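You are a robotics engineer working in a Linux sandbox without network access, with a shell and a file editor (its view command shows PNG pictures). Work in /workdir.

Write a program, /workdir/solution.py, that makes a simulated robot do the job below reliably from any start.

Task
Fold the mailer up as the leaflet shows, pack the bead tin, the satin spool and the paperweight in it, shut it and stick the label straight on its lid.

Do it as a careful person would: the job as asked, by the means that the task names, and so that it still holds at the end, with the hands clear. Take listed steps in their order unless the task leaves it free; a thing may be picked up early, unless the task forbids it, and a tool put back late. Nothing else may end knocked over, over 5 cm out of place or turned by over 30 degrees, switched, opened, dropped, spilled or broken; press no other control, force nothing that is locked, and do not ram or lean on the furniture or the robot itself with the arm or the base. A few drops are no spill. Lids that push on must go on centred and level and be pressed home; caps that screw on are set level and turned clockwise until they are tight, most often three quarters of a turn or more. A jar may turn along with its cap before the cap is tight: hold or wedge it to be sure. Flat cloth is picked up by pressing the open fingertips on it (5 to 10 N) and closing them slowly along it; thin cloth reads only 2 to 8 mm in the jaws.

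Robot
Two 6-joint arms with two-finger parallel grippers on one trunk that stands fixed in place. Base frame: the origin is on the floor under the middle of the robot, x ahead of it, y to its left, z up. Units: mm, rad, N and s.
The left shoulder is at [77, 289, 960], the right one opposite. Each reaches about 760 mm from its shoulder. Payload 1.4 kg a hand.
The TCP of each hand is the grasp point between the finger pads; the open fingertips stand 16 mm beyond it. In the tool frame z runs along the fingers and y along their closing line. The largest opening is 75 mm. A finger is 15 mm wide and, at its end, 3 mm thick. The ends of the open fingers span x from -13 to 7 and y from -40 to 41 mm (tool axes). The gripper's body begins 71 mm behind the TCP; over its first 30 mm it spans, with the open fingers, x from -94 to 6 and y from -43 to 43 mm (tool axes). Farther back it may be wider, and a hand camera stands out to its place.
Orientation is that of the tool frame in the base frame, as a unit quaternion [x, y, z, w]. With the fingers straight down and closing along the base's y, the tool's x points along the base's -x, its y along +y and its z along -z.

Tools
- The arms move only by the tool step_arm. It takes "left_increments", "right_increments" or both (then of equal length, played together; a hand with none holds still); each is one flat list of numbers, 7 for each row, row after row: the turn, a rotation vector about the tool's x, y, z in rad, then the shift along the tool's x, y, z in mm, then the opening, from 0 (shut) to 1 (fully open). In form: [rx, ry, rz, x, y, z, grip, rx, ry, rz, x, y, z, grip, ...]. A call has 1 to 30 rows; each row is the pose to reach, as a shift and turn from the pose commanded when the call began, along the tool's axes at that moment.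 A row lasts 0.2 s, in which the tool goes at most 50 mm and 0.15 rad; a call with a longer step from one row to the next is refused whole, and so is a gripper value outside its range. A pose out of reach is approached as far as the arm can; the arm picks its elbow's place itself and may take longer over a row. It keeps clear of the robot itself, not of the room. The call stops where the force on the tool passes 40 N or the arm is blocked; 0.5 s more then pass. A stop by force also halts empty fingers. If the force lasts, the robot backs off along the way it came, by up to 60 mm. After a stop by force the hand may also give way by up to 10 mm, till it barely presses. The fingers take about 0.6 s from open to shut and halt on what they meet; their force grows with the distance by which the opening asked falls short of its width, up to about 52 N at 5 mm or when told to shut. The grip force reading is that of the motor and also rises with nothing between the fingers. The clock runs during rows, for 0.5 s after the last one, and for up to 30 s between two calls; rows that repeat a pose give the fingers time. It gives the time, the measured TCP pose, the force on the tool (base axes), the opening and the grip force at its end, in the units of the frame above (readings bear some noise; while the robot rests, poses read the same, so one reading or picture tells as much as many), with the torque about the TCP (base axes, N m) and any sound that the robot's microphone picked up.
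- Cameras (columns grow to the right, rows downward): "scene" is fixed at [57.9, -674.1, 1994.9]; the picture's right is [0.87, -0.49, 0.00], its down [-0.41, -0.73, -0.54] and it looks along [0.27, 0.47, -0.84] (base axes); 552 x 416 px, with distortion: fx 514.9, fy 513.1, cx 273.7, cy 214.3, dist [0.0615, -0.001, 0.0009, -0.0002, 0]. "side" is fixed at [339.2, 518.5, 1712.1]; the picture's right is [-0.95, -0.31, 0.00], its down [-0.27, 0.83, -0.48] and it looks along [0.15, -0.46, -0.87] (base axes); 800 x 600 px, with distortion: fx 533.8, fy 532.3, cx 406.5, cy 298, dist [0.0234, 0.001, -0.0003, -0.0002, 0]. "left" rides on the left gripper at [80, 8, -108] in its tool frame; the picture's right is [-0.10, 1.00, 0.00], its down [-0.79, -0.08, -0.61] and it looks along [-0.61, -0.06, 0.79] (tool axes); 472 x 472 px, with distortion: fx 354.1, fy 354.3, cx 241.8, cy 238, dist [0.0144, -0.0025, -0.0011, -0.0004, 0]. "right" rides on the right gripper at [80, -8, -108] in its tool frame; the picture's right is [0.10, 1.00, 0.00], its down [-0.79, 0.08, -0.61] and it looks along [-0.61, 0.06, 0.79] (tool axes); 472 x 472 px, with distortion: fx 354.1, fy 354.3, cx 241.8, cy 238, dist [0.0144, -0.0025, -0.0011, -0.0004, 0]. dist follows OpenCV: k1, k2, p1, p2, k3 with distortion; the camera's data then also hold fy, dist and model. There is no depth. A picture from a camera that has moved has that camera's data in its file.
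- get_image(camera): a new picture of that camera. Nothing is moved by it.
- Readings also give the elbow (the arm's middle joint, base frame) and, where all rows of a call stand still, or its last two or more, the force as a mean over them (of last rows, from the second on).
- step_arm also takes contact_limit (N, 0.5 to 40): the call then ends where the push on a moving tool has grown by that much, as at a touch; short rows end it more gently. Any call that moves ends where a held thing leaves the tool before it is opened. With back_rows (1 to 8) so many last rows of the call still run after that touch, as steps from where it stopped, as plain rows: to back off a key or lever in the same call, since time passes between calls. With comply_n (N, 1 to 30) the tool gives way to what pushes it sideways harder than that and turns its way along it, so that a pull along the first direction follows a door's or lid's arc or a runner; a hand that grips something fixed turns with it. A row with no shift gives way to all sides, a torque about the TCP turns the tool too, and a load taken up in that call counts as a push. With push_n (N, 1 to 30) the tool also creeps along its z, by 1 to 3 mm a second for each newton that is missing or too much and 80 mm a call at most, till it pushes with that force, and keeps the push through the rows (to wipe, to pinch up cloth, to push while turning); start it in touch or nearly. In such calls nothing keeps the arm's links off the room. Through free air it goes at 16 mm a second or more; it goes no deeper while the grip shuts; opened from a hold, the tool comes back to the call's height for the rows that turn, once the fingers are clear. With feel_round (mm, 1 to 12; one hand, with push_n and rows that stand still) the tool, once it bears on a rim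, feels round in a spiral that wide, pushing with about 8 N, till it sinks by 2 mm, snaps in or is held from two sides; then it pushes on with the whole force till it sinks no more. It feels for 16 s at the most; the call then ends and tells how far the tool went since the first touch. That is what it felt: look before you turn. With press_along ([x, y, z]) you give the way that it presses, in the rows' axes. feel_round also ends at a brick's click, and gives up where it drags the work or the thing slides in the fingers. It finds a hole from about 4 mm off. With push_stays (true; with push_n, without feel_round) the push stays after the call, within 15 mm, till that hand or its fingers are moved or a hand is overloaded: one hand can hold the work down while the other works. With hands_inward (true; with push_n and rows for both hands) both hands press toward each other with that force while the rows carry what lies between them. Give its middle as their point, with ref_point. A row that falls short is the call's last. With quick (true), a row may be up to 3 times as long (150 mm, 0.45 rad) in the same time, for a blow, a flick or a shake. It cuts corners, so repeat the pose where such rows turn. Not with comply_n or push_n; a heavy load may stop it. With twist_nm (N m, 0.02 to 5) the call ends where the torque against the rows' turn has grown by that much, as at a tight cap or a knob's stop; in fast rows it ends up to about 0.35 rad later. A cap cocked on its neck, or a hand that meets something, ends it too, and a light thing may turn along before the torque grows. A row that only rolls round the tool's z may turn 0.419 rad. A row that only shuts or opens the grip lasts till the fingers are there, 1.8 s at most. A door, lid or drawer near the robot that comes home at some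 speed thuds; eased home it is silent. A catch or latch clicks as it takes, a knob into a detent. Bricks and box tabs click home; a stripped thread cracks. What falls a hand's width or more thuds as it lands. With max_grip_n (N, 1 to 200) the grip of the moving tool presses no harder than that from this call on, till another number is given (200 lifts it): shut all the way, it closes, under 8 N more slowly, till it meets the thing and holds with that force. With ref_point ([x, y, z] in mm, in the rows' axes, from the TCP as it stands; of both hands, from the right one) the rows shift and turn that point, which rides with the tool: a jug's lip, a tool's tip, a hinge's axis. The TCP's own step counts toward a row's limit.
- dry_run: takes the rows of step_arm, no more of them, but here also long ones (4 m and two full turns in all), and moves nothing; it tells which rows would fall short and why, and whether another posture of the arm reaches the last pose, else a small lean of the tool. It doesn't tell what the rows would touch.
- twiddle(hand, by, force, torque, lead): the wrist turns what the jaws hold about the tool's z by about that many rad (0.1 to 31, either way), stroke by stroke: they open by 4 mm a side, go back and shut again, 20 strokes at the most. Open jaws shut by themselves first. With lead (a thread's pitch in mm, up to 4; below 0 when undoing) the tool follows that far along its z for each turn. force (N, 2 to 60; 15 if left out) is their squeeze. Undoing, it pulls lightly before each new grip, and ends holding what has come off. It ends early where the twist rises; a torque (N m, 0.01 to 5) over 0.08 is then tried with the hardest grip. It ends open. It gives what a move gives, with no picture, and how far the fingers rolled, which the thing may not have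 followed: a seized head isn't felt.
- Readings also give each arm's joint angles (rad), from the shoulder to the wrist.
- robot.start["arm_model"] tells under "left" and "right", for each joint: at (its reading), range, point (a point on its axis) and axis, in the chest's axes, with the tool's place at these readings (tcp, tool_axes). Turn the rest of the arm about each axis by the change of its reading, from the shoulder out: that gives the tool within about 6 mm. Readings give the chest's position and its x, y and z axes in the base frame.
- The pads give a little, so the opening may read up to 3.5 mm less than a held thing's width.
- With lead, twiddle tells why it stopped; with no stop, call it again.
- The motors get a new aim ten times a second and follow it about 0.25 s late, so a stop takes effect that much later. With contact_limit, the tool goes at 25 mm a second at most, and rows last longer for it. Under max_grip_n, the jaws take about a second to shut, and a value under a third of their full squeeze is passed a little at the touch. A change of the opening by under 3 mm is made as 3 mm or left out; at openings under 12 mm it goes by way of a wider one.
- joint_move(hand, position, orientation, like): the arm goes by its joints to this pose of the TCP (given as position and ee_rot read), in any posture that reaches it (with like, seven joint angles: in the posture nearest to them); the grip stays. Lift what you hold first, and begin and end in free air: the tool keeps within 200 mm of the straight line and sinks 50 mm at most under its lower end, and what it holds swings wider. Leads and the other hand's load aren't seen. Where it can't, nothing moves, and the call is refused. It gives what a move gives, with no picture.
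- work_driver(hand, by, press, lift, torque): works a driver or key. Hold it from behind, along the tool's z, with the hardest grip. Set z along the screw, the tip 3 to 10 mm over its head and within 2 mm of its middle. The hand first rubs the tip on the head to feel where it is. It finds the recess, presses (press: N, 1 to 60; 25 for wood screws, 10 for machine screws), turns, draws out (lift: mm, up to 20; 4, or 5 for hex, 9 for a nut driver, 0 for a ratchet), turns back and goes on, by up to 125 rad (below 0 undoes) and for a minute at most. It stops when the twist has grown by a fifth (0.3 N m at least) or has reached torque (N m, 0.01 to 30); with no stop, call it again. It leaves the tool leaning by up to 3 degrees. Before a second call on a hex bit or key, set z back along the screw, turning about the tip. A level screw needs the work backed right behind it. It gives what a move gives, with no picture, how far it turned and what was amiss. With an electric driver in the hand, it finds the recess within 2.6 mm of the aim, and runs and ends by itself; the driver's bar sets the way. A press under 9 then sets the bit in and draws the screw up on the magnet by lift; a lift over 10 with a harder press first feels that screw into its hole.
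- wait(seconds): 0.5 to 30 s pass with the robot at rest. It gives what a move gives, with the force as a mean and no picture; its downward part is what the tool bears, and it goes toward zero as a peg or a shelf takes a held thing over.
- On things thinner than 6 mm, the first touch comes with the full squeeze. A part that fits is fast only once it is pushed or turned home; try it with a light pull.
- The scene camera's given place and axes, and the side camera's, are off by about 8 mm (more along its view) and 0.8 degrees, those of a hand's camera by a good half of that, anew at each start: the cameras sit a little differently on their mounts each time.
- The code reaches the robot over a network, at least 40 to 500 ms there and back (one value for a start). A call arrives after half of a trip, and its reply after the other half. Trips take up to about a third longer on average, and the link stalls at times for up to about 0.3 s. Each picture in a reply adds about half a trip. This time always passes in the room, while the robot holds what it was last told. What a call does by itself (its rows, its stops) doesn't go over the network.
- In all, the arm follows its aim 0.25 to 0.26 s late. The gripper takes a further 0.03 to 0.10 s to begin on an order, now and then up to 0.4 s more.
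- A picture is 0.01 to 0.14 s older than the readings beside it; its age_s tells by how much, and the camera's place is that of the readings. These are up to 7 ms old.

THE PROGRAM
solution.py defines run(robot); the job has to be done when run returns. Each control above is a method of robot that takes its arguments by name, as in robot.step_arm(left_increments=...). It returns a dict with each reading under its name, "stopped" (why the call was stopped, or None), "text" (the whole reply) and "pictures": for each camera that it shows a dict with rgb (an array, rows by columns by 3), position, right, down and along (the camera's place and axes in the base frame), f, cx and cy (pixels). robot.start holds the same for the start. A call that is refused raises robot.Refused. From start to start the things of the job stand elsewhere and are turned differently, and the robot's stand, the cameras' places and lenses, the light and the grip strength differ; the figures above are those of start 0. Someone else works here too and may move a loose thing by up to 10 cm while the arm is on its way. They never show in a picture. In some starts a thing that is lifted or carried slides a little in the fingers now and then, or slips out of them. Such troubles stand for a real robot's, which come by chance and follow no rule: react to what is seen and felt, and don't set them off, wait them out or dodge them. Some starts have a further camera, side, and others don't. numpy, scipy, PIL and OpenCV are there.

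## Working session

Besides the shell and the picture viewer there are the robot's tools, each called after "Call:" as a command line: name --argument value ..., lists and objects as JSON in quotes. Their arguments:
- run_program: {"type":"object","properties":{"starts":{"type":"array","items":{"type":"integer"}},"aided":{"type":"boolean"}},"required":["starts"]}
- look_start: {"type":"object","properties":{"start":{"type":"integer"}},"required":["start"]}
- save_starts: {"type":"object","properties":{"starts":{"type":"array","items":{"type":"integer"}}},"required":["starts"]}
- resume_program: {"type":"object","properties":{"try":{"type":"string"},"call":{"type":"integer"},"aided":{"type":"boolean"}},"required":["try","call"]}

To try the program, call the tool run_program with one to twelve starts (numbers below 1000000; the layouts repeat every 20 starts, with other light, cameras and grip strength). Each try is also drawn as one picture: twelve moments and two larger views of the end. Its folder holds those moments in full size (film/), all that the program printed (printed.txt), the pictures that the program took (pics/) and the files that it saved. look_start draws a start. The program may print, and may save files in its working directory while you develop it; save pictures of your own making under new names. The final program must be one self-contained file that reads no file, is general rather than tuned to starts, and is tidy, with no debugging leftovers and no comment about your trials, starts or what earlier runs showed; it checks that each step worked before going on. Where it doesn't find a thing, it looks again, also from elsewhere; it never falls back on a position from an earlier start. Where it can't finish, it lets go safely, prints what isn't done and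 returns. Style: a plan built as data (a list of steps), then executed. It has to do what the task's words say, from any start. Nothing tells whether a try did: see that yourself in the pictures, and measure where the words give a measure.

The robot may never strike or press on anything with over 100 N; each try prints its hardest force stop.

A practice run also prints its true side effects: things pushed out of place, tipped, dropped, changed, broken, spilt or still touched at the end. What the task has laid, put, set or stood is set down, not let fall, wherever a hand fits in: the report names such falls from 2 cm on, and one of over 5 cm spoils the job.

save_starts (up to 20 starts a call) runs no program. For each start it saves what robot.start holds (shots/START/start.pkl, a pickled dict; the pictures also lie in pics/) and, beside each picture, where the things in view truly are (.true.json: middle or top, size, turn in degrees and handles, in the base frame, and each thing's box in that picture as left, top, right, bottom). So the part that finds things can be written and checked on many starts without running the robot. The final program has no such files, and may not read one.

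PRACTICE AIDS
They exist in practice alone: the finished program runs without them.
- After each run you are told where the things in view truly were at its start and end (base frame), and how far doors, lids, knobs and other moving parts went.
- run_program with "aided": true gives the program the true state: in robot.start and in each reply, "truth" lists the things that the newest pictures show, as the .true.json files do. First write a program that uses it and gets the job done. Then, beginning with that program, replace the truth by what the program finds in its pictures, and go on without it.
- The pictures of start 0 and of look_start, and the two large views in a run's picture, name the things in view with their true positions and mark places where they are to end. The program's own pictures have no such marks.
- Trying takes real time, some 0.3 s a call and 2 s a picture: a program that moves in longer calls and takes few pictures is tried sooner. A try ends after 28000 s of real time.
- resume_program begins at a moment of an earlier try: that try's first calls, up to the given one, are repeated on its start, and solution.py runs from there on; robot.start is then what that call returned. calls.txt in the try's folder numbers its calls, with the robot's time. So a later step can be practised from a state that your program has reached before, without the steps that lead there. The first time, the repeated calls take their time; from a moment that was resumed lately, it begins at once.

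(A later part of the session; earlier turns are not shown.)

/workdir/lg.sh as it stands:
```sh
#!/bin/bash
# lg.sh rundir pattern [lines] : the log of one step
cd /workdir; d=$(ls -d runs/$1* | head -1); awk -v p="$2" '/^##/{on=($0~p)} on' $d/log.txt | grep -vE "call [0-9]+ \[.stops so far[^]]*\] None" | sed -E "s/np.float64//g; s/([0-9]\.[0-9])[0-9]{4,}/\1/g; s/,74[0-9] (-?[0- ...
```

```bash
cd /workdir; sed -n 264,290p src/20_arm.py; sed -n 1,75p src/30_blank.py
```

```text
    def regain(self, arm):
        """After a stop, make sure of the pose that is commanded."""
        if arm.astray:
            pose = Pose(*arm.chain(np.clip(arm.q, *(arm.limits + (0.05, -0.05)).T))[:2])
            self.read(self.robot.joint_move(hand=arm.name, position=pose.p.tolist(), like=list(self.reply[arm.name + "_joint angles"]),
                                            orientation=Rotation.from_matrix(pose.R).as_quat().tolist()))
            arm.sent, arm.aim, arm.astray = pose, arm.q.copy(), False; LOG('  resync', arm.tcp.p - arm.sent.p)

    def settle(self):
        """Wait till the arms, in free air, have stopped swinging."""
        for arm in self.arms:
            with suppress(self.robot.Refused):
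                self.regain(arm)
        for _ in range(5):
            before = np.array([arm.q for arm in self.arms])
            self.read(self.robot.wait(seconds=0.6))
            if np.abs(before - [arm.q for arm in self.arms]).max() < 0.0015:
                break

    def picture(self, name):
        return Camera(self.robot.get_image(camera=name)["pictures"][name])


# ---------------------------------------------------------------- the mailer
# Its frame: the origin is under the middle of the floor, x points to the lid, y to the left.

CARD = 2.2
HALF_X, HALF_Y, WALL, LID = 54.0, 88.3, 63.0, 104.5
EAR_Y, WING_Y, ROLL = 84.7, 76.5, 6.7
# Cut edges of the left half of the flat blank, with the card on their right.
CUTS = [[(-106.6, 0), (-108, 5.4), (-112, 9.4), (-117.4, 10.8), (-117.4, 86)],
        [(-115, 89), (-114, 108.6), (-99.1, 135.1), (-61, 135.1)], [(-55.8, 137), (-55.8, 151)],
        [(-51.6, 160), (-48.6, 219.4), (-41, 219.4)], [(-15, 219.4), (15, 219.4)], [(41, 219.4), (48.6, 219.4), (51.6, 160)],
        [(55.8, 151), (55.8, 137)], [(61, 135.1), (99.1, 135.1), (114, 108.6), (115, 92)],
        [(122.2, 92), (129.4, 103), (138.7, 113), (162.8, 131), (196.1, 131), (214.9, 78.2)],
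        [(226, 72.8), (265, 72.5), (278.5, 58), (278.5, 0)]]
SLOTS = [[(x, 79.9), (x + 21.1, 79.9), (x + 21.1, 83.5), (x, 83.5), (x, 79.9)] for x in (17.7, -38.8)]


def edge_points(lines, spacing=3.0):
    """Points on the top face along these cuts and their mirror images, with the cuts' directions and outward normals."""
    points, along = [], []
    for line in lines:
        for a, b in zip(np.array(line), np.array(line)[1:]):
            n = max(1, int(np.linalg.norm(b - a) / spacing))
            points += [(*(a + (b - a) * (i + 1) / (n + 1)), CARD) for i in range(n)]
            along += [(*unit(b - a), 0)] * n
    return [np.vstack([v, v * vec(1, -1, 1)]) for v in (np.array(points), np.array(along), np.cross(Z, along))]


FLAT_EDGES = edge_points(CUTS + SLOTS)


def flat_edges(camera, blank, reach):
    """The flat blank's edges that a picture shows: points in the blank's frame, pixels and normals."""
    points, along, outward = FLAT_EDGES
    heights, pixels, normals = camera.steps(camera.pink, blank(points), along @ blank.R.T, outward @ blank.R.T, reach)
    return [values[heights > 0.2] for values in (points, pixels, normals)]


def place_camera(camera, blank, seeds, reaches, spread=(0.04, 8.0)):
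    """Move a camera till the flat blank's outline fits its picture: (share of the edges that fit, camera, edges)."""
    def moved(v):
        return camera.at(camera.pose * Pose(v[3:] * spread[1], exp_rot(v[:3] * spread[0])))

    fits = []
    for v in seeds:
        for reach in reaches:
            points, pixels, normals = flat_edges(moved(v), blank, reach)
            fit = least_squares(lambda v: np.r_[((moved(v).project(blank(points)) - pixels) * normals).sum(axis=1),
                                                v * min(1, reach / 12)], v, loss="cauchy", f_scale=reach / 5, max_nfev=6)
            v = fit.x
        good = np.abs(fit.fun[:-6]) < 1.2
        in_view = np.sum(moved(v).sample(camera.free, blank(FLAT_EDGES[0])[None]) > 0)
        fits.append((good.sum() / max(in_view, 120), moved(v), (points[good], pixels[good], normals[good])))
        if fits[-1][0] > 0.85:
            break
    return max(fits, key=lambda fit: fit[0])


# ---------------------------------------------------------------- calibration

FINGER_ENDS = np.array([(6, -39, -1.0), (6, 39, -1.0)])      # the open fingers' corners that a hand's camera sees


def finger_ends(cameras, mount):
    """The pixels of the open fingers' ends, from what stays dark in all of a hand's pictures."""
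    grey = np.percentile([c.rgb.max(axis=2) / np.median(c.rgb[:150].max(axis=2)) for c in cameras], 65, axis=0)
    ends = []
    for u0, v0 in cameras[0].at(mount).project(FINGER_ENDS).round().astype(int):
        window = grey[v0 - 45:v0 + 50, u0 - 40:u0 + 40]
        dark, light = np.percentile(window, 4), np.median(window[:6])
        _, labels, stats, _ = cv2.connectedComponentsWithStats((window < (dark + light) / 2).astype(np.uint8))
        finger = max(set(labels[-1]) - {0}, key=lambda i: stats[i, 4])
        top = stats[finger, 1]
        u = int(round(np.nonzero(labels[top:top + 4] == finger)[1].mean()))
```

```bash
cd /workdir; for d in runs/091_*; do echo "== $d"; awk '/^##/{on=($0~/roll the|lock the/); if(on)print} on && /pinch [lr]|rock|heard|\[91|^[0-9]+ off|!!/' $d/log.txt | sed -E 's/ err\[[^]]*\]//; s/M[0-9]+,-?[0-9]+,//; s/  +/ /g; s/ [LR][fb]e=[0-9.]+//g' | head -22 | cut -c1-130; done | head -230
```

```text
== runs/091_start29
## roll the right side 0 call 443
464 [91, 86] r at[-10.3 -79.7 30.6] felt[1.1 1.5 -1. ] op16.8 | 741 9 t0 Row=90.0 Rwt=80.2 Riw=86.8
465 pinch r at[-9.6 -84.4 30.5] felt[1.2 0.5 -1.3] op8.6 | 742 9 t0 Rwt=71.5 Riw=108.6
467 rock r at[-8.9 -85.2 31.1] felt[0.2 0.5 -0.7] op9.4 | 742 9 t0 Rwt=78.9 Riw=101.4
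 call 468 ['heard: click, click'] None
468 rock r at[-9.2 -84.1 28.9] felt[-1. -0.6 -1.4] op9.4 | 741 9 t0 Rwt=80.2 Riw=100.2
471 off | 742 8 t1 fw=86.9 Riw=99.0
## roll the left side 0 call 526
!! roll the left side the arm stopped short: stopped in row 5 (left hand): the force on the tool passed its limit at 40 N (the rea
## roll the left side 1 call 557
588 [91, 86] l at[-24.5 79.4 32.1] felt[1.6 -2.6 -4.5] op15.6 | 742 18 t0 Low=90.4 Lwt=75.4 Liw=93.8
589 pinch l at[-24.2 82.3 32.3] felt[1.6 -1. -4. ] op9.0 | 742 18 t0 Lwt=72.4 Liw=107.8
591 rock l at[-22.6 84.6 34.1] felt[-0.2 -0.5 -1.4] op9.0 | 742 17 t1 Lwt=67.9 Liw=112.0
592 rock l at[-20.2 83.9 33.8] felt[-0.6 0.1 -4.3] op9.0 | 741 17 t0 fw=86.9
593 rock l at[-18.6 84.2 33.9] felt[-1. 0.1 -2.8] op9.0 | 741 17 t0 Rwt=88.3
594 rock l at[-17.5 83.9 33.2] felt[-0.7 0.2 -6.1] op9.0 | 741 17 t0 
595 rock l at[-16. 84.4 32.8] felt[-0.4 0. -7. ] op9.0 | 741 17 t0 
598 off | 743 18 t1 Lwt=53.7 Liw=62.8 Llidwg=81.8
## roll the left side 2 call 607
635 [91, 86] l at[-8.7 57.5 52.4] felt[13.6 -1.1 -26.9] op51.5 | 741 -25 t0 fw=91.2 Low=87.9 Lwt=-14.2 Liw=124.9
636 pinch l at[-8.9 57. 52.3] felt[13.3 -0.7 -26.4] op49.5 | 742 -25 t0 Low=89.0 Lwt=-16.4 Liw=126.9
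638 rock l at[-4.9 58.7 58.6] felt[1.4 -0.4 -3.5] op51.1 | 742 -25 t0 fw=89.5 Low=87.3 Lwt=9.0 Liw=104.2
== runs/091_start30
## roll the right side 0 call 531
552 [91, 86] r at[-26. -81.7 29.7] felt[1. 2. -2.4] op14.8 | 742 -10 t0 Row=90.2 Rwt=74.2 Riw=96.1
553 pinch r at[-25.3 -84.8 30.1] felt[0.8 0.5 -2.6] op8.4 | 742 -11 t0 fw=86.2 Rwt=68.5 Riw=111.5
555 rock r at[-25. -84.9 30.8] felt[-0.6 -0.4 1. ] op9.2 | 742 -11 t0 Rwt=69.4 Riw=110.6
556 rock r at[-25.6 -84.4 28.8] felt[-0.7 -0.6 -1.4] op9.3 | 741 -11 t0 Rwt=74.1 Riw=106.0
557 rock r at[-26.6 -84.3 26.4] felt[-0.9 -0.9 0.3] op9.3 | 741 -11 t0 bw=85.4 Rwt=75.7 Riw=104.5
 call 558 ['heard: click, click'] None
558 rock r at[-27.5 -83.6 21.3] felt[-1.2 -1.2 -2. ] op9.3 | 741 -11 t0 bw=87.1 Rwt=80.1 Riw=100.2
561 off | 742 -11 t0 fw=87.2 Riw=99.1
## roll the left side 0 call 602
638 [91, 86] l at[-8. 80.1 29.6] felt[1.6 -1.1 -3. ] op15.9 | 741 -21 t0 Low=90.1 Lwt=76.2 Liw=92.8
639 pinch l at[-8.2 83.4 29.6] felt[1.1 0.1 -1.7] op8.5 | 742 -21 t0 Lwt=67.4 Liw=112.5
641 rock l at[-9.2 84.1 30.1] felt[-0.2 -0.1 0.4] op9.2 | 742 -21 t0 Lwt=70.0 Liw=110.0
642 rock l at[-8.8 85.5 27.6] felt[-1.6 -0.2 -1. ] op9.3 | 741 -20 t0 Lwt=75.0 Liw=105.2
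643 rock l at[-10.2 85.8 24.4] felt[-1.2 -0. -1.3] op9.3 | 742 -20 t0 Lwt=77.2 Liw=103.1
644 rock l at[-11.3 85.5 18.6] felt[-2.9 0.2 -0.8] op9.3 | 741 -20 t0 Lwt=80.0 Liw=100.3
 call 645 ['heard: click, click'] None
645 rock l at[-13.3 85.6 12.7] felt[-2.8 0.1 -0.5] op9.3 | 742 -20 t0 bw=88.9
648 off | 742 -20 t1 Liw=99.2
== runs/091_start32
## roll the right side 0 call 515
551 [91, 86] r at[-16.6 -79.1 30.9] felt[2.4 1.6 -3.9] op17.4 | 741 22 t0 Riw=83.0 fw=86.4 Rwt=82.9 Row=89.9
552 pinch r at[-15.6 -84.3 31.8] felt[2.6 0.5 -4. ] op8.4 | 742 22 t0 Riw=110.4 Rwt=69.7
 call 554 ['heard: click, click'] None
554 rock r at[-15.7 -83.8 32.2] felt[0. 0.1 -0.3] op9.3 | 742 22 t1 Riw=100.5 Rwt=79.9
557 off | 742 22 t1 Riw=99.3 fw=87.4
## roll the left side 0 call 613
648 [91, 86] l at[-7.2 77.9 31.3] felt[2.1 -1.4 -3.8] op18.0 | 741 -19 t0 Low=90.4 Liw=83.5 Lwt=82.1
649 pinch l at[-6.9 83. 31.9] felt[1.9 -0.2 -3.3] op8.7 | 742 -19 t0 Liw=105.7 Lwt=74.5
 call 651 ['heard: click, click'] None
651 rock l at[-7.1 83.8 32. ] felt[0.2 -0.3 -0.3] op9.6 | 742 -19 t1 Liw=100.5 Lwt=79.8
654 off | 743 -19 t1 Liw=99.3
== runs/091_start33
## roll the right side 0 call 532
569 [91, 86] r at[-9.4 -80.2 33.1] felt[1.3 3.4 -3.5] op19.0 | 741 -10 t0 Riw=117.4 Rwt=44.6 Row=89.9 Rlidwg=58.8
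570 pinch r at[-8.7 -83.9 33.3] felt[1.5 2.1 -3.5] op9.1 | 741 -10 t0 Riw=124.6 Rwt=52.4
572 rock r at[-5.5 -75.1 38.3] felt[-0.4 -0.3 -0.3] op29.8 | 742 -10 t0 Riw=108.4 Rwt=39.1
573 rock r at[-6.7 -73.8 38.3] felt[-0.2 -0.6 -3.4] op29.8 | 741 -10 t0 
574 rock r at[-6.5 -74.1 36.9] felt[-0.6 -0.6 -2.7] op29.8 | 741 -10 t0 Riw=109.4 bw=72.2
575 rock r at[-6.5 -73.6 35. ] felt[-0.5 -0.7 -6. ] op30.0 | 741 -10 t0 Rwt=40.8
576 rock r at[-7.4 -73.6 32.2] felt[-0.3 -0.4 -6.1] op30.2 | 741 -10 t0 Riw=110.5 bw=73.2
579 off | 742 -11 t0 Riw=70.5 Rwt=34.5 Row=51.6 Low=0.9 Rlidwg=56.2
## roll the right side 1 call 609
640 [91, 86] r at[-19.9 -83.2 28.8] felt[2. 4.2 -1.6] op12.9 | 742 5 t0 Riw=119.6 Rwt=55.2 Row=90.4
641 pinch r at[-18.3 -83.8 29.3] felt[1.7 2. -1.1] op8.7 | 742 6 t0 Riw=122.2 Rwt=57.3
643 rock r at[-17.5 -85.3 28.8] felt[0. 0.5 -0.5] op9.1 | 742 6 t0 Riw=118.8 Rwt=60.8
644 rock r at[-17.1 -84.3 23.9] felt[-0.9 -0.7 -2.1] op9.1 | 742 5 t0 
645 rock r at[-17.3 -84.7 18.2] felt[-1. -0.6 -1.5] op9.1 | 741 5 t0 
646 rock r at[-17.9 -83.9 10. ] felt[-1. -1. -4.6] op9.1 | 742 5 t0 
647 rock r at[-17.4 -83.2 8.1] felt[-0.4 -0.5 -6.8] op9.3 | 741 5 t0 
650 off | 742 5 t0 Riw=71.5 Rwt=34.5 Row=51.7
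## roll the right side 2 call 661
675 [91, 86] r at[-11.8 -82.3 29.2] felt[2.3 4.1 -1.8] op12.9 | 741 6 t0 Riw=119.8 Rwt=55.1 Row=90.4
676 pinch r at[-9.1 -83.7 29.3] felt[1.6 1.8 -0.4] op8.6 | 742 7 t0 Riw=121.9 Rwt=57.6
678 rock r at[-8.9 -84. 29.3] felt[-0.5 -0.1 0.3] op9.1 | 742 6 t0 Riw=118.8 Rwt=60.8
== runs/091_start35
## roll the right side 0 call 506
543 [91, 86] r at[-9.3 -78. 32.1] felt[1.7 2.7 -4.7] op21.3 | 742 -9 t0 Riw=116.8 Rwt=42.5 Row=89.8 bw=68.0
544 pinch r at[-7.7 -83.9 31.9] felt[1.1 1.2 -3.3] op9.2 | 741 -9 t0 Riw=125.5 Rwt=51.5
546 rock r at[-5.4 -74.7 36.9] felt[-0. 0.2 -0.8] op30.4 | 741 -9 t0 Riw=108.5 Rwt=39.7
547 rock r at[-5. -73.9 36.7] felt[-0.6 -0.4 -3.2] op30.3 | 741 -9 t0 
548 rock r at[-4.8 -73.5 36.7] felt[-0.9 -0.4 -2.3] op30.6 | 741 -9 t0 
549 rock r at[-4.1 -72.6 35.7] felt[-0.8 -0.3 -5.7] op31.1 | 741 -9 t0 Riw=109.5
550 rock r at[-4. -72. 34.6] felt[-0.9 -0.5 -5.4] op31.9 | 741 -9 t0 Rwt=38.4
553 off | 743 -11 t1 Riw=70.0 Rwt=34.3 Row=51.7 Rlidwg=55.3 Low=1.7
## roll the right side 1 call 580
609 [91, 86] r at[-10.2 -81. 29.7] felt[0.5 4. -1.5] op14.0 | 741 20 t0 Riw=118.2 Rwt=54.7 Row=90.4
610 pinch r at[-10.2 -82.7 29.3] felt[0.3 1.9 -0.6] op8.5 | 742 20 t0 Riw=121.8 Rwt=57.7
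612 rock r at[-10.6 -84.4 28.9] felt[0.1 0.5 -0.2] op9.1 | 741 20 t0 Riw=118.9 Rwt=60.7
613 rock r at[-10. -85. 25.2] felt[-3. -0.2 1.5] op9.1 | 742 20 t0 
614 rock r at[-10. -85. 20.9] felt[-2.6 -0.2 0.3] op9.1 | 741 20 t0 
615 rock r at[-10.3 -85. 14.3] felt[-3.8 -0.4 -0.4] op9.1 | 742 20 t0 
616 rock r at[-8.9 -85.3 9.5] felt[-3.5 -0.2 -1.5] op9.2 | 742 20 t0 
619 off | 742 20 t0 Riw=70.9 Rwt=34.3 Row=51.7
## roll the right side 2 call 628
643 [91, 86] r at[-17.9 -83.5 29.2] felt[0.9 4.1 -1.5] op13.3 | 742 20 t0 Riw=119.1 Rwt=55.3 Row=90.4
644 pinch r at[-17.8 -84.7 29.1] felt[0.8 2.3 -1. ] op8.7 | 742 20 t0 Riw=121.5 Rwt=58.0
646 rock r at[-18.5 -84.1 28.1] felt[-0.3 0.1 0.6] op9.1 | 742 20 t0 Riw=118.8 Rwt=60.8
== runs/091_start36
## roll the right side 0 call 456
490 [91, 86] r at[-25.9 -80. 30.9] felt[0.9 2. -3.2] op16.2 | 742 -10 t0 Row=90.4 Riw=90.0 Rwt=77.8
491 pinch r at[-24.9 -83.3 31.5] felt[1.1 0.7 -3.5] op8.6 | 742 -10 t0 Riw=112.0 Rwt=68.0
493 rock r at[-23.9 -83.9 32.1] felt[-0.3 0.2 -0.1] op8.6 | 742 -10 t0 Riw=112.9 Rwt=67.1
494 rock r at[-23.3 -83.4 32.1] felt[-0.3 -0. -4.1] op8.6 | 741 -10 t0 
495 rock r at[-23.6 -83.3 31.4] felt[-0.5 -0.3 -2.5] op8.6 | 741 -10 t0 
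496 rock r at[-22.7 -83.1 30.5] felt[-0.3 -0.2 -6.9] op8.6 | 741 -10 t0 fw=88.6
497 rock r at[-22.6 -83.1 29.7] felt[-0.6 -0.4 -5.6] op8.6 | 741 -10 t0 Riw=111.3 Rwt=68.7
500 off | 742 -10 t0 Row=51.8 Riw=63.2 Rwt=53.5
## roll the right side 1 call 508
521 [91, 86] r at[-2.2 -58.7 54.1] felt[3.3 1.9 -9.7] op45.9 | 741 -6 t0 fw=90.5 Row=90.9 Riw=127.9 Rwt=-20.8
522 pinch r at[-0.6 -59.6 54.4] felt[0.6 -1.1 -5.5] op44.3 | 741 -6 t0
524 rock r at[ 0.8 -59.9 60.7] felt[0.3 0.5 -1.5] op45.2 | 741 -6 t0 fw=89.3 bw=87.4 Row=89.3 Riw=103.6 Rwt=6.3
525 rock r at[ 0.8 -58.7 61.1] felt[0.2 0.1 -4.7] op45.2 | 741 -6 t0 Rwt=7.2
526 rock r at[ 0.7 -58.3 61.1] felt[-0.2 -0.1 -3.7] op45.2 | 741 -6 t0 Riw=102.4
527 rock r at[ 0.7 -59.1 63. ] felt[-0.1 -0. -7.3] op38.0 | 741 -6 t0 bw=86.4 Row=91.0 Riw=106.7 Rwt=3.5
528 rock r at[ 2.3 -60.7 63. ] felt[-1.1 -0.1 -5.2] op37.6 | 741 -6 t0 Riw=105.2 Rwt=5.4
531 off | 742 -8 t0 Row=58.2 Riw=79.9 Rwt=11.4
## roll the right side 2 call 552
581 [91, 86] r at[-11.1 -79.8 29.4] felt[2.6 2.9 -3.8] op14.7 | 741 20 t0 Row=90.4 Riw=126.1 Rwt=44.5
582 pinch r at[-11.6 -82.1 28.8] felt[2. 0.9 -2. ] op8.3 | 742 20 t0 Riw=122.4 Rwt=57.0
584 rock r at[-12.5 -82.8 29.1] felt[0.4 0.3 -0.7] op9.0 | 742 20 t0 Riw=119.0 Rwt=60.6
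== runs/091_start37
## roll the right side 0 call 487
521 [91, 86] r at[-24.3 -80.4 30.7] felt[0.6 2.4 -1.3] op17.5 | 742 6 t0 Riw=85.1 Rwt=81.1 Row=90.4
522 pinch r at[-23.6 -84. 31.6] felt[0.6 0.8 -1. ] op8.4 | 742 6 t0 Riw=111.2 Rwt=68.9
524 rock r at[-23.5 -84.3 31.1] felt[-0.4 -0. 0.2] op9.4 | 742 6 t0 Riw=101.0 Rwt=79.3
 call 525 ['heard: click, click'] None
525 rock r at[-22.3 -84.3 29.3] felt[-1.5 -0.4 -1.3] op9.4 | 742 6 t0 
528 off | 743 6 t1 Riw=99.2
## roll the left side 0 call 580
601 [91, 86] l at[-7.3 79.1 31.1] felt[1.5 -1.5 -3.1] op16.4 | 741 -19 t0 Low=90.4 Lwt=78.0 Liw=89.7
602 pinch l at[-7.8 83.5 30.8] felt[1.3 -0.3 -2.5] op8.8 | 742 -19 t1 Lwt=76.3 Liw=104.0
 call 604 ['heard: click, click'] None
604 rock l at[-7.8 84.4 30.4] felt[-0.9 -0.3 1. ] op9.4 | 742 -19 t1 Lwt=79.7 Liw=100.6
607 off | 743 -19 t1 Liw=99.4
== runs/091_start39
## roll the right side 0 call 546
567 [91, 86] r at[-9.8 -79.7 31.3] felt[0.6 2.5 -2.7] op16.5 | 741 -8 t0 Rwt=78.9 Row=90.4 Riw=88.2
568 pinch r at[-8.8 -83. 32. ] felt[0.8 1.3 -2.5] op8.7 | 741 -8 t0 Rwt=69.5 Riw=110.6 fw=85.8
570 rock r at[-9.6 -83.4 35.6] felt[0.2 0.4 -0.9] op8.6 | 744 -8 t3 Low=0.9 Rwt=68.5 Riw=111.5 fw=88.4
571 rock r at[-10.6 -82.1 35.7] felt[0. -0. -3.9] op8.6 | 743 -8 t2 Rwt=67.2 Riw=112.8
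572 rock r at[-11. -82. 35.4] felt[-0.2 -0. -3.8] op8.6 | 743 -9 t2 
573 rock r at[-11. -81.2 34.2] felt[-0.9 -0.7 -4.1] op8.6 | 742 -9 t0 Rwt=65.1 Riw=114.8 fw=86.4
574 rock r at[-8.7 -82.1 33. ] felt[0.1 0.1 -8. ] op8.6 | 741 -9 t0 
577 off | 742 -9 t0 Rwt=52.4 Row=51.9 Riw=64.2
## roll the right side 1 call 586
597 [91, 66] r at[-17.4 -66.1 43.3] felt[ 1.9 5.9 -10. ] op44.8 | 741 -8 t0 Rwt=7.5 Row=91.1 Riw=113.9 fw=85.3
598 [91, 66] r at[-17.9 -65.8 43. ] felt[ 2.3 6.7 -11.8] op44.6 | 741 -8 t0 Rwt=10.8 Riw=111.4
602 [91, 86] r at[-21.3 -82.2 24.2] felt[0.3 2. 1.2] op13.9 | 743 -8 t1 Rwt=61.8 Riw=112.4 fw=86.7
603 pinch r at[-19.5 -84.6 24.5] felt[0.1 0.3 1.6] op8.6 | 743 -8 t1 Rwt=63.8 Riw=116.0
605 rock r at[-19.5 -84.2 24. ] felt[-0.3 -0.1 0.2] op8.4 | 742 -8 t0 Rwt=61.6 Riw=118.0
606 rock r at[-19.3 -83.6 23.6] felt[-0.6 -0.7 -1.6] op8.4 | 741 -8 t0 fw=85.3
607 rock r at[-19.1 -84.2 22.9] felt[-0.7 -0.7 -1.3] op8.6 | 741 -8 t0 
608 rock r at[-19.1 -83.6 22.3] felt[-0.3 -0.7 -5.8] op8.6 | 741 -8 t0 
609 rock r at[-19.2 -83.6 21.8] felt[-0.1 -0.5 -6.6] op8.6 | 741 -8 t0 
612 off | 742 -8 t0 Rwt=34.8 Row=52.1 Riw=69.6
## roll the right side 2 call 641
670 [91, 86] r at[-19.3 -81.4 28.9] felt[0.9 3.4 -2.3] op14.4 | 742 -8 t0 Rwt=62.6 Row=90.4 Riw=110.2
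== runs/091_start40
## roll the right side 0 call 470
506 [91, 86] r at[-7.5 -79.3 31.4] felt[1.8 1.5 -2.9] op16.2 | 741 21 t0 Riw=90.3 Rwt=77.7 Row=90.3
507 pinch r at[-7.3 -83.4 31.7] felt[1.8 0.4 -2.9] op8.6 | 742 21 t0 Riw=107.7 Rwt=72.5
 call 509 ['heard: click, click'] None
509 rock r at[-6.9 -84.2 31.2] felt[-0.5 0.1 0.7] op9.4 | 742 21 t0 Riw=100.6 Rwt=79.7
512 off | 742 21 t0 Riw=99.4
## roll the left side 0 call 625
!! roll the left side the card does not give way
## roll the left side 1 call 669
!! roll the left side the card does not give way
## roll the left side 2 call 690
!! roll the left side the card does not give way
## roll the left side 3 call 710
720 [91, 58] l at[-22.5 63.1 48.8] felt[ 6.3 -5.5 -12.7] op55.1 | 742 -30 t1 Liw=75.9 Lwt=38.9 fw=91.1 Low=87.6
722 [91, 66] l at[-20.6 61.1 45.9] felt[10.4 -4.7 -19.9] op48.2 | 741 -31 t0 Liw=115.0 Lwt=2.9 Low=91.2 Llidwg=77.3
725 [91, 86] l at[-18.8 79.5 33.9] felt[3.5 -2.7 -8.4] op14.4 | 742 -31 t0 Liw=112.9 Lwt=58.8 fw=89.3 Low=90.2
726 pinch l at[-18.3 81.3 33.6] felt[3.2 -0.7 -7.7] op8.6 | 742 -31 t0 Liw=117.7 Lwt=62.0
728 rock l at[-16.8 82.8 35.2] felt[0.2 -0.5 -0.8] op9.4 | 742 -31 t0 Liw=115.7 Lwt=64.0 fw=88.2
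729 rock l at[-14.5 83.6 34.4] felt[-1.1 -0.2 -2.8] op9.4 | 742 -31 t0 Llidwg=75.5
730 rock l at[-12.4 84. 33.8] felt[-2. -0.1 -1.1] op9.4 | 742 -31 t0 fw=86.9 Llidwg=73.8
731 rock l at[-8.3 85.3 32.6] felt[-2.5 -0.2 -4.1] op9.4 | 742 -31 t1 
732 rock l at[-4.4 85.9 31.6] felt[-2.6 -0.1 -3.6] op9.4 | 742 -31 t0 fw=85.4
== runs/091_start42
## roll the right side 0 call 574
!! roll the right side the card does not give way
## roll the right side 1 call 602
620 [91, 86] r at[-26.8 -79.4 31.7] felt[1.3 4. -3.8] op18.6 | 742 -9 t0 Riw=75.9 Rwt=87.3 Row=90.4
621 pinch r at[-25.8 -83.2 31.8] felt[1.3 2.4 -3. ] op8.6 | 741 -8 t0 Riw=110.9 Rwt=69.2
623 rock r at[-27.1 -85.8 34. ] felt[0.3 0.8 -1. ] op8.6 | 743 -9 t2 Low=0.9 fw=88.5
624 rock r at[-27. -85.4 33.9] felt[-0.4 -0.3 -2.9] op8.6 | 743 -9 t1 
625 rock r at[-28.8 -85. 34.2] felt[-0.2 -0.3 -2.7] op8.6 | 743 -9 t2 
626 rock r at[-28. -84.6 33.2] felt[-0.5 -0.3 -6. ] op8.6 | 742 -9 t1 fw=87.3
627 rock r at[-28.2 -84.6 32.9] felt[-0.3 -0.3 -5.9] op8.6 | 742 -9 t1 Riw=109.4 Rwt=70.7
630 off | 742 -9 t0 Rwt=69.5
## lock the right tabs 0 call 639
647 pinch r at[-19.1 -85.1 28.8] felt[-0.1 0.1 0.4] op8.4 | 741 -9 t0 Riw=111.1
649 rock r at[-19.5 -85.3 28.8] felt[-0.4 -0.4 0.8] op9.4 | 741 -9 t0 Riw=107.8 Rwt=72.4
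650 rock r at[-20.2 -84.6 25.9] felt[-0.5 -0.7 -2.3] op9.4 | 741 -9 t0 Riw=104.0 Rwt=76.2
651 rock r at[-20.6 -84.4 23.7] felt[-0.5 -0.5 -2.3] op9.4 | 741 -9 t0 Riw=102.4 Rwt=77.9
 call 652 ['heard: click, click'] None
652 rock r at[-21. -83.9 19. ] felt[-0.4 -0.7 -5.6] op9.4 | 741 -9 t0 Riw=100.1 Rwt=80.2
655 off | 742 -9 t1 Riw=99.0
## roll the left side 0 call 710
731 [91, 86] l at[-7.5 78.3 32.2] felt[3.1 -1.9 -6. ] op18.6 | 741 -19 t0 Low=90.4 Lwt=85.8 Liw=78.1
732 pinch l at[-7.1 83.2 32. ] felt[1.6 -0.6 -3.5] op8.5 | 741 -19 t0 Lwt=71.8 Liw=108.3
== runs/091_start45
## roll the right side 0 call 494
531 [91, 86] r at[-6.9 -78.5 32.9] felt[3.8 1.8 -6.8] op18.5 | 741 20 t0 Riw=118.9 Rwt=43.7 bw=68.7 Row=90.0
532 pinch r at[-6. -84.3 32.1] felt[3.2 0.4 -6. ] op8.4 | 742 20 t0 Riw=125.3 Rwt=52.6 Rlidwg=57.1
534 rock r at[-3.9 -75.1 38.7] felt[0.4 -0.2 -1.2] op28.8 | 741 20 t0 Riw=108.5 Rwt=39.7
535 rock r at[-2.6 -72.9 39.1] felt[-1. -0.4 -2.9] op28.8 | 741 20 t0 
536 rock r at[-1.7 -72.5 39.5] felt[-1.2 -0.2 -2.4] op29.2 | 741 20 t0 Rwt=38.7
537 rock r at[-0.5 -71.6 38.8] felt[-2.1 -0.5 -4.1] op29.4 | 741 20 t0 Riw=110.2
538 rock r at[ 0. -71.4 37. ] felt[-2. -0.4 -4.2] op30.2 | 741 20 t0 Rwt=37.6
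541 off | 747 18 t4 Low=4.0 Riw=71.9 Rwt=34.6 Row=59.0
## roll the right side 1 call 569
583 [91, 86] r at[-11. -80.4 30. ] felt[1.6 3.1 -2.8] op12.8 | 741 20 t0 Riw=118.5 Rwt=55.7 Row=90.4
584 pinch r at[-10.7 -82.3 30. ] felt[1.1 0.9 -1.5] op8.2 | 742 20 t0 Riw=121.8 Rwt=57.6
586 rock r at[-10.7 -84.2 29.9] felt[-0.2 0.4 0.2] op9.0 | 742 20 t0 Riw=119.0 Rwt=60.6
587 rock r at[-8.8 -83.4 27.8] felt[-1.8 -0.3 -1.7] op9.0 | 741 20 t0 
588 rock r at[-8. -82.9 25.1] felt[-1.1 -0.1 -2.6] op9.0 | 741 20 t0 
589 rock r at[-7.6 -82.5 20.7] felt[-2.1 -0.4 -3.9] op9.0 | 741 20 t0 
590 rock r at[-6.8 -81.2 16.2] felt[-2.1 -0.5 -3.5] op9.0 | 741 20 t0 bw=85.7
593 off | 742 20 t0 Riw=71.2 Rwt=35.0 Row=51.8
## roll the right side 2 call 602
630 [91, 86] r at[-9.4 -81.2 30. ] felt[1.3 3.7 -3.1] op13.0 | 741 20 t0 Riw=119.1 Rwt=55.1 Row=90.4
631 pinch r at[-9.4 -82.3 30. ] felt[1.1 1.6 -2.2] op8.4 | 741 20 t0 Riw=122.2 Rwt=57.2
```

```bash
cd /workdir; ls runs/091_start39* | head -30 | tr '\n' ' '; sed -n 565,578p runs/091_start39*/calls.txt | cut -c1-260; echo; sed -n 549,558p runs/091_start32*/calls.txt | cut -c1-260; grep -h "^T " runs/08[5-9]*/log.txt runs/090*/log.txt | head -30 | cut -c1-150
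```

```text
calls.txt ck_1.pkl ck_10.pkl ck_11.pkl ck_12.pkl ck_13.pkl ck_14.pkl ck_15.pkl ck_16.pkl ck_17.pkl ck_18.pkl ck_19.pkl ck_2.pkl ck_20.pkl ck_21.pkl ck_22.pkl ck_23.pkl ck_24.pkl ck_25.pkl ck_26.pkl ck_27.pkl ck_28.pkl ck_29.pkl ck_3.pkl ck_30.pkl ck_31.pkl ck_4.pkl ck_5.pkl ck_6.pkl ck_7.pkl 565 1532.1 s step_arm
566 1533.9 s step_arm
567 1535.3 s step_arm
568 1537.2 s step_arm
569 1538.7 s step_arm
570 1542.6 s step_arm
571 1546.5 s step_arm
572 1550.4 s step_arm
573 1554.3 s step_arm
574 1558.2 s step_arm
575 1559.5 s step_arm
576 1561.4 s step_arm
577 1564.5 s step_arm
578 1568.0 s step_arm

549 1528.4 s step_arm
550 1529.6 s step_arm
551 1531.2 s step_arm
552 1533.0 s step_arm
553 1534.4 s step_arm
554 1538.2 s step_arm
555 1539.2 s step_arm
556 1540.9 s step_arm
557 1543.7 s step_arm
558 1546.8 s step_arm
T before wt84.2 iw80.5 sum164.7 ow90.4 op18.3 ff33.5 at[-24.7 -79.6 31.9] f[1.7 2.7 -3.9]
T grip4 wt84.0 iw81.8 sum165.8 ow89.5 op18.6 ff5.4 at[-24.1 -79.6 31.9] f[1.  0.5 -1.6]
T grip6 wt84.0 iw81.8 sum165.8 ow89.5 op18.6 ff6.1 at[-24.1 -79.6 31.9] f[1.  0.5 -1.6]
T grip7.9 wt84.0 iw81.9 sum165.9 ow89.5 op18.6 ff5.5 at[-24. -79.7 31.9] f[1.  0.5 -1.6]
T grip12 wt83.2 iw82.9 sum166.1 ow89.6 op18.3 ff8.2 at[-24. -79.7 31.9] f[1.  0.5 -1.8]
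T grip20 wt79.0 iw88.1 sum167.1 ow90.4 op17.1 ff19.2 at[-23.9 -79.6 31.9] f[1.  0.5 -1.6]
T grip200 wt68.9 iw111.1 sum180.0 ow90.2 op9.0 ff21.6 at[-23.7 -83.7 31.8] f[1.2 1.4 -2.8]
T open wt73.6 iw98.3 sum171.9 ow89.3 op15.0 ff1.0 at[-24.7 -81.9 33.4] f[-0.7 0.  1.8]
T grip7.9 wt70.2 iw103.3 sum173.5 ow90.4 op12.9 ff5.9 at[-24.8 -82.  33.5] f[-0.8 0.  1.8]
T down4 wt70.2 iw103.5 sum173.7 ow90.3 op12.9 ff5.9 at[-24.1 -81.2 34.2] f[-1.3 -0.1 -1.8]
T down8 wt70.2 iw103.6 sum173.8 ow90.3 op12.9 ff4.9 at[-24. -80.1 34.5] f[-1.3 -0.1 -5.7]
T down12 wt70.3 iw103.6 sum173.9 ow90.2 op12.9 ff5.5 at[-23.7 -79.8 34.1] f[-1.7 -0.3 -9.4]
T full wt69.5 iw110.6 sum180.1 ow90.2 op8.4 ff51.0 at[-23.6 -83.5 31.4] f[0.9 1.2 -1.9]
T ease20 wt69.5 iw110.5 sum180.0 ow90.3 op8.7 ff22.1 at[-23.6 -83.5 31.4] f[0.9 1.2 -1.9]
T ease10 wt69.7 iw110.4 sum180.1 ow90.3 op9.0 ff11.0 at[-23.6 -83.5 31.3] f[1.1 1.3 -2.4]
T ease6 wt69.8 iw110.3 sum180.1 ow90.3 op9.3 ff5.2 at[-23.4 -83.7 31.3] f[1.1 1.3 -2.3]
T ease4 wt69.8 iw110.2 sum180.0 ow90.3 op9.3 ff5.7 at[-23.4 -83.7 31.3] f[1.1 1.3 -2.3]
T ease2 wt69.9 iw110.2 sum180.1 ow90.3 op9.3 ff5.9 at[-23.4 -83.7 31.3] f[1.1 1.3 -2.3]
T ease1 wt70.8 iw109.3 sum180.1 ow90.3 op9.3 ff5.1 at[-23.5 -83.6 31.2] f[1.2 1.4 -2.7]
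T open wt72.0 iw100.1 sum172.1 ow90.1 op14.7 ff2.1 at[-23.2 -81.1 31.7] f[1.  0.8 -1.9]
T ramp7.5 wt69.2 iw110.8 sum180.0 ow90.3 op9.0 ff10.9 at[-23.5 -83.6 31.2] f[0.8 1.3 -2.1]
T ramp9 wt69.2 iw110.8 sum180.0 ow90.3 op9.0 ff11.2 at[-23.4 -83.6 31.2] f[0.8 1.3 -2.1]
T ramp11 wt69.2 iw110.8 sum180.0 ow90.3 op9.0 ff11.3 at[-23.4 -83.6 31.2] f[0.8 1.3 -2.1]
T ramp13 wt69.3 iw110.8 sum180.1 ow90.3 op9.0 ff11.4 at[-23.4 -83.6 31.2] f[0.8 1.3 -2.1]
T ramp15 wt69.3 iw110.7 sum180.0 ow90.3 op9.0 ff11.5 at[-23.4 -83.6 31.2] f[0.8 1.3 -2.1]
T ramp18 wt69.3 iw110.8 sum180.1 ow90.3 op9.0 ff19.4 at[-23.3 -83.7 31.2] f[0.7 1.3 -2. ]
T ramp22 wt69.3 iw110.8 sum180.1 ow90.3 op9.0 ff19.8 at[-23.3 -83.7 31.2] f[0.7 1.3 -2. ]
T ramp27 wt69.3 iw110.8 sum180.1 ow90.3 op8.7 ff25.0 at[-23.3 -83.7 31.2] f[0.7 1.3 -2. ]
T ramp35 wt69.3 iw110.8 sum180.1 ow90.3 op8.7 ff29.7 at[-23.3 -83.8 31.2] f[0.7 1.3 -2. ]
T end wt71.3 iw101.4 sum172.7 ow90.1 op14.1 ff2.2 at[-22.7 -81.3 31.5] f[0.4 0.7 -1.2]
```

```bash
cd /workdir; for s in 35 45 33; do X='^ *(look|lag|slide|pin |stroke|option|best_key)' ./lg.sh 091_start$s 'roll the right side 0' 12; grep -B12 "roll the right side 0" runs/091_start$s*/log.txt | grep -E "state|seen|off \|" | tail -3; done; sed -n 1,60p src/32_model.py
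```

```text
## roll the right side 0 call 506
 shift [397. 10.] -10 drag 0
511 pinched l at[-55.2 -2.7 43.8] err[-0. -1.1 -0.2] felt[-0.3 0.2 0.5] op2.5 | M391,4 6 bw=88.9 lid=1.3
512 dragged l at[-45.1 17.7 43.6] err[0.8 -1.6 -0.4] felt[-0.1 0.1 0. ] op2.5 | M399,9 -10 bw=86.2
 state fw=85 bw=86 Lfe=88 Lbe=86 Llidwg=10 Rfe=91 Rbe=87 Rwt=14 Riw=14 Rlidwg=20
524 pin l at[-55.8 44.9 42.9] err[1.2 0.4 -0.6] felt[-0.4 0.4 -7.1] op2.6 | M397,10 -10 
526 [1, 9] r at[-5.2 -221.6 5.7] err[-0.2 -4.4 9.6] felt[1.3 5.4 -7.6] op14.2 | M397,10 -10 
532 [54, 25] r at[-7. -141.5 90.9] err[4. -9. -1.5] felt[0.2 4.1 -2. ] op36.3 | M398,10 -10 Riw=10.5 Rwt=46.3 Row=47.5 Rlidwg=45.8
 call 541 ['stopped in row 2 (right hand): the held thing left the tool; the commanded pose is now the measured one'] stopped in row 2 (right hand): the held thing left the tool; the command
543 [91, 86] r at[-9.3 -78. 32.1] err[1.2 5.9 7.8] felt[1.7 2.7 -4.7] op21.3 | M398,10 -9 Riw=116.8 Rwt=42.5 Rfe=91.1 Row=89.8 Rbe=89.4 bw=68.0
544 pinch r at[-7.7 -83.9 31.9] err[2.8 -0. 7.6] felt[1.1 1.2 -3.3] op9.2 | M399,10 -9 Riw=125.5 Rwt=51.5 Rfe=90.0
546 rock r at[-5.4 -74.7 36.9] err[1.8 1.1 2.8] felt[-0. 0.2 -0.8] op30.4 | M399,10 -9 Riw=108.5 Rwt=39.7
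  state fw=81 bw=90 Lfe=89 Lbe=85 Llidwg=10 Rfe=91 Rbe=87 Rwt=14 Riw=14 Rlidwg=20
497 off | M389,3,742 6 t0 fw=85.7
  state fw=85 bw=89 Lfe=89 Lbe=86 Llidwg=10 Rfe=91 Rbe=87 Rwt=13 Riw=13 Rlidwg=20
## roll the right side 0 call 494
 shift [400. 90.] 20 drag 0
499 pinched l at[-53.8 0.4 41.2] err[-0.5 -0.1 0.5] felt[0.4 -0.1 -1. ] op2.5 | M384,64 10 fw=90.6
500 dragged l at[-37.4 -6.1 41.3] err[-0.8 -2.2 0.5] felt[0.3 -0.1 -1.4] op2.5 | M400,69 20 bw=88.9
 state fw=90 bw=88 Lfe=92 Lbe=86 Llidwg=67 Rfe=88 Rbe=86 Row=4 Rwt=-4 Riw=31 Rlidwg=15
512 pin l at[-52.3 42.9 45.2] err[1.5 -1.6 1.7] felt[-0. 0.4 -6.9] op2.5 | M399,69 20 
514 [4, 9] r at[-3.4 -219.3 5.7] err[1.6 -2.8 4.4] felt[1. 0.6 -1.1] op14.3 | M399,69 20 
520 [60, 25] r at[-6.7 -135.8 95.3] err[7.3 -15.2 -0.2] felt[-0.6 4.1 -0.6] op39.5 | M399,69 20 Riw=9.5 Rwt=50.5 Row=48.9 Rlidwg=54.3
 call 528 ['stopped in row 3 (right hand): the held thing left the tool; the commanded pose is now the measured one'] stopped in row 3 (right hand): the held thing left the tool; the command
531 [91, 86] r at[-6.9 -78.5 32.9] err[2.7 10.6 11.8] felt[3.8 1.8 -6.8] op18.5 | M400,69 20 Rfe=89.6 Riw=118.9 Rwt=43.7 bw=68.7 Rbe=89.5 Row=90.0
532 pinch r at[-6. -84.3 32.1] err[3.6 4.8 11. ] felt[3.2 0.4 -6. ] op8.4 | M400,69 20 Riw=125.3 Rwt=52.6 Rlidwg=57.1
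534 rock r at[-3.9 -75.1 38.7] err[1.8 3.5 4.9] felt[0.4 -0.2 -1.2] op28.8 | M400,69 20 Riw=108.5 Rwt=39.7
486 off | M385,64,742 10 t0 
  state fw=91 bw=91 Lfe=92 Lbe=87 Llidwg=67 Rfe=87 Rbe=86 Rwt=-4 Riw=32 Rlidwg=15
## roll the right side 0 call 532
 shift [408. 150.] -10 drag 0
537 pinched l at[-56.2 0.5 41.9] err[0.4 2.2 -0.7] felt[-0.6 -0.4 1.4] op2.5 | M380,136 1 
538 dragged l at[-47.6 28.9 42. ] err[-2.4 1. -0.6] felt[0.1 -0.1 -0.2] op2.5 | M386,151 -11 bw=87.7
 state fw=85 bw=87 Lfe=87 Lbe=85 Rfe=90 Rbe=86 Riw=33 Rlidwg=27
550 pin l at[-56.7 44.6 42.7] err[0.3 0.1 -0.8] felt[-0.3 0. -7.9] op2.7 | M384,152 -10 
552 [2, 11] r at[-4.3 -217.3 7.2] err[0.7 -1.6 2.6] felt[0.1 1.6 -1.8] op14.1 | M384,152 -10 
558 [59, 27] r at[-7.5 -134.3 91.4] err[5.2 -13.8 -3.7] felt[-0.2 4.5 -1.9] op42.0 | M384,152 -10 Riw=13.3 Rwt=55.4 Row=47.5 Rlidwg=60.9
 call 566 ['stopped in row 3 (right hand): the held thing left the tool; the commanded pose is now the measured one'] stopped in row 3 (right hand): the held thing left the tool; the command
569 [91, 86] r at[-9.4 -80.2 33.1] err[-1.3 0.5 13.8] felt[1.3 3.4 -3.5] op19.0 | M384,152 -10 Riw=117.4 Rwt=44.6 Row=89.9 Rbe=89.5 Rlidwg=58.8
570 pinch r at[-8.7 -83.9 33.3] err[-0.6 -3.2 14. ] felt[1.5 2.1 -3.5] op9.1 | M384,152 -10 Riw=124.6 Rwt=52.4
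572 rock r at[-5.5 -75.1 38.3] err[0.9 1.4 3.2] felt[-0.4 -0.3 -0.3] op29.8 | M385,152 -10 Rfe=89.8 Riw=108.4 Rwt=39.1
524 off | M380,135,742 1 t0 fw=86.0
  state fw=85 bw=89 Lfe=88 Lbe=85 Rfe=89 Rbe=86 Riw=34 Rlidwg=27


def panel_table():
    """Each panel, parents first: (parent, the middle of its crease, the bearing it lies out along, its outline)."""
    def both(*half):
        return [*half, *[(x, -y) for x, y in half[::-1]]]

    panels = {"floor": (None, (0, 0), 0, both((-HALF_X, HALF_Y), (HALF_X, HALF_Y))),
              "front wall": ("floor", (-HALF_X, 0), 180, both((-117.4, 86), (-HALF_X, 86))),
              "back wall": ("floor", (HALF_X, 0), 0, both((HALF_X, 86), (117, 86))),
              "lid": ("back wall", (117, 0), 0, both((117, 77.5), (221.5, 77.5))),
              "tuck": ("lid", (221.5, 0), 0, both((221.5, 72.7), (265, 72.5), (278.5, 58)))}
    ear = [(56.5, EAR_Y), (115, EAR_Y), (114, 108.6), (99.1, 135.1), (57, 135.1)]
    wing = [(118, WING_Y), (122.2, 92), (129.4, 103), (138.7, 113), (162.8, 131), (196.1, 131), (215.5, WING_Y)]
    for side, s in (("left", 1), ("right", -1)):
        for name, parent, (x, y), outline in (
                ("front ear", "front wall", (-85.5, EAR_Y), [(-x, y) for x, y in ear]),
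                ("back ear", "back wall", (85.5, EAR_Y), ear),
                ("outer wall", "floor", (0, HALF_Y), [(-55.8, HALF_Y), (-55.8, 151.3), (55.8, 151.3), (55.8, HALF_Y)]),
                ("wall top", side + " outer wall", (0, 151.3), [(-53, 151.3), (-52, 158), (52, 158), (53, 151.3)]),
                ("inner wall", side + " wall top", (0, 158), [(-51.6, 158), (-48.6, 219.4), (48.6, 219.4), (51.6, 158)]),
                ("lid wing", "lid", (170, WING_Y), wing)):
            panels[f"{side} {name}"] = (parent, (x, s * y), s * 90, [(x, s * y) for x, y in outline])
    return panels


PANELS = panel_table()
HINGES = list(PANELS)[1:]
CORNERS = {name: np.c_[outline, np.full(len(outline), CARD / 2)] for name, (*_, outline) in PANELS.items()}
# Each crease's frame in the flat blank: x runs out along the panel, y along the crease.
CREASES = {name: flat(*middle, bearing, CARD / 2) for name, (_, middle, bearing, _) in PANELS.items()}
SIDES = {"left": 1, "right": -1}
LID_PANELS = ["lid", "tuck", "front wall", "left lid wing", "right lid wing"]
COVER = [(117, 76), (265, 73), (278.5, 58), (278.5, -58), (265, -73), (117, -76)]     # the lid with its flap unfolded


def strength(name):
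    """The moment at which a crease yields, in N mm."""
    outline = CREASES[name].inv()(CORNERS[name])
    return 1.3 * np.ptp(outline[outline[:, 0] < 3, 1])


def rest_after(peak):
    """Card springs back: where a crease rests after it has been folded this far."""
    return 0.575 * (peak - 10)


def peak_for(rest):
    return 10 + rest / 0.575


def panel_poses(box, angles):
    """For each panel, the pose that takes the flat blank's points to where that panel has them. The floor's own angle is
    that by which the lid's weight has tipped it."""
    poses = {"floor": box * hinge(HALF_X * X, Y, angles["floor"])}
    for name in HINGES:
        poses[name] = poses[PANELS[name][0]] * hinge(CREASES[name].p, -CREASES[name].R[:, 1], angles[name])
    return poses
```

```bash
cd /workdir; for d in runs/091_*; do echo "== $d"; python3 - $d <<'P'
import sys,re
cur=None;w={'L':0,'R':0};out=[]
for l in open(sys.argv[1]+'/log.txt'):
    if l.startswith('##'): cur=l[3:].strip()
    if 'pack the' in l: break
    if l.startswith('  state'):
        st=dict((k,int(v.rstrip('?'))) for k,v in (x.split('=') for x in l.split()[1:]))
        for s in 'LR':
            v=st.get(s+'lidwg',0)
            if abs(v-w[s])>4: out.append(f"{cur}: {s}wing {w[s]}->{v} (bw={st.get('bw')},lid={st.get('lid',0)},{s}be={st.get(s+'be')})"); w[s]=v
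print('\n'.join(out))
P
done
```

```text
== runs/091_start29
fold in the left back ear 0 call 293: Lwing 0->46 (bw=67,lid=0,Lbe=90)
roll the left side 0 call 526: Lwing 46->95 (bw=87,lid=0,Lbe=91)
roll the left side 1 call 557: Lwing 95->81 (bw=87,lid=0,Lbe=91)
roll the left side 3 call 654: Lwing 81->86 (bw=87,lid=0,Lbe=92)
== runs/091_start30

== runs/091_start32

== runs/091_start33
fold in the right back ear 0 call 294: Rwing 0->27 (bw=86,lid=0,Rbe=37)
roll the right side 0 call 532: Rwing 27->55 (bw=74,lid=0,Rbe=87)
square the back wall 1 call 590: Rwing 55->24 (bw=85,lid=0,Rbe=89)
roll the right side 4 call 776: Rwing 24->34 (bw=80,lid=0,Rbe=91)
== runs/091_start35
fold in the right back ear 0 call 282: Rwing 0->19 (bw=84,lid=0,Rbe=35)
fold in the left back ear 0 call 346: Lwing 0->5 (bw=78,lid=0,Lbe=38)
fold in the left front ear 0 call 431: Lwing 5->10 (bw=77,lid=0,Lbe=86)
roll the right side 0 call 506: Rwing 19->55 (bw=69,lid=0,Rbe=89)
square the back wall 1 call 564: Rwing 55->21 (bw=86,lid=0,Rbe=89)
== runs/091_start36

== runs/091_start37

== runs/091_start39
fold in the left back ear 0 call 352: Lwing 0->10 (bw=83,lid=0,Lbe=35)
== runs/091_start40
fold in the left back ear 2 call 327: Lwing 0->64 (bw=67,lid=0,Lbe=85)
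roll the left side 1 call 669: Lwing 64->71 (bw=88,lid=0,Lbe=86)
== runs/091_start42

== runs/091_start45
fold in the right back ear 0 call 269: Rwing 0->15 (bw=87,lid=0,Rbe=42)
fold in the left back ear 0 call 332: Lwing 0->66 (bw=68,lid=0,Lbe=67)
roll the right side 0 call 494: Rwing 15->57 (bw=69,lid=0,Rbe=84)
square the back wall 1 call 552: Rwing 57->22 (bw=86,lid=0,Rbe=84)
== runs/091_start47
fold in the left back ear 0 call 319: Lwing 0->65 (bw=66,lid=0,Lbe=68)
roll the left side 0 call 597: Lwing 65->87 (bw=87,lid=0,Lbe=91)
roll the left side 2 call 701: Lwing 87->80 (bw=86,lid=0,Lbe=91)
```

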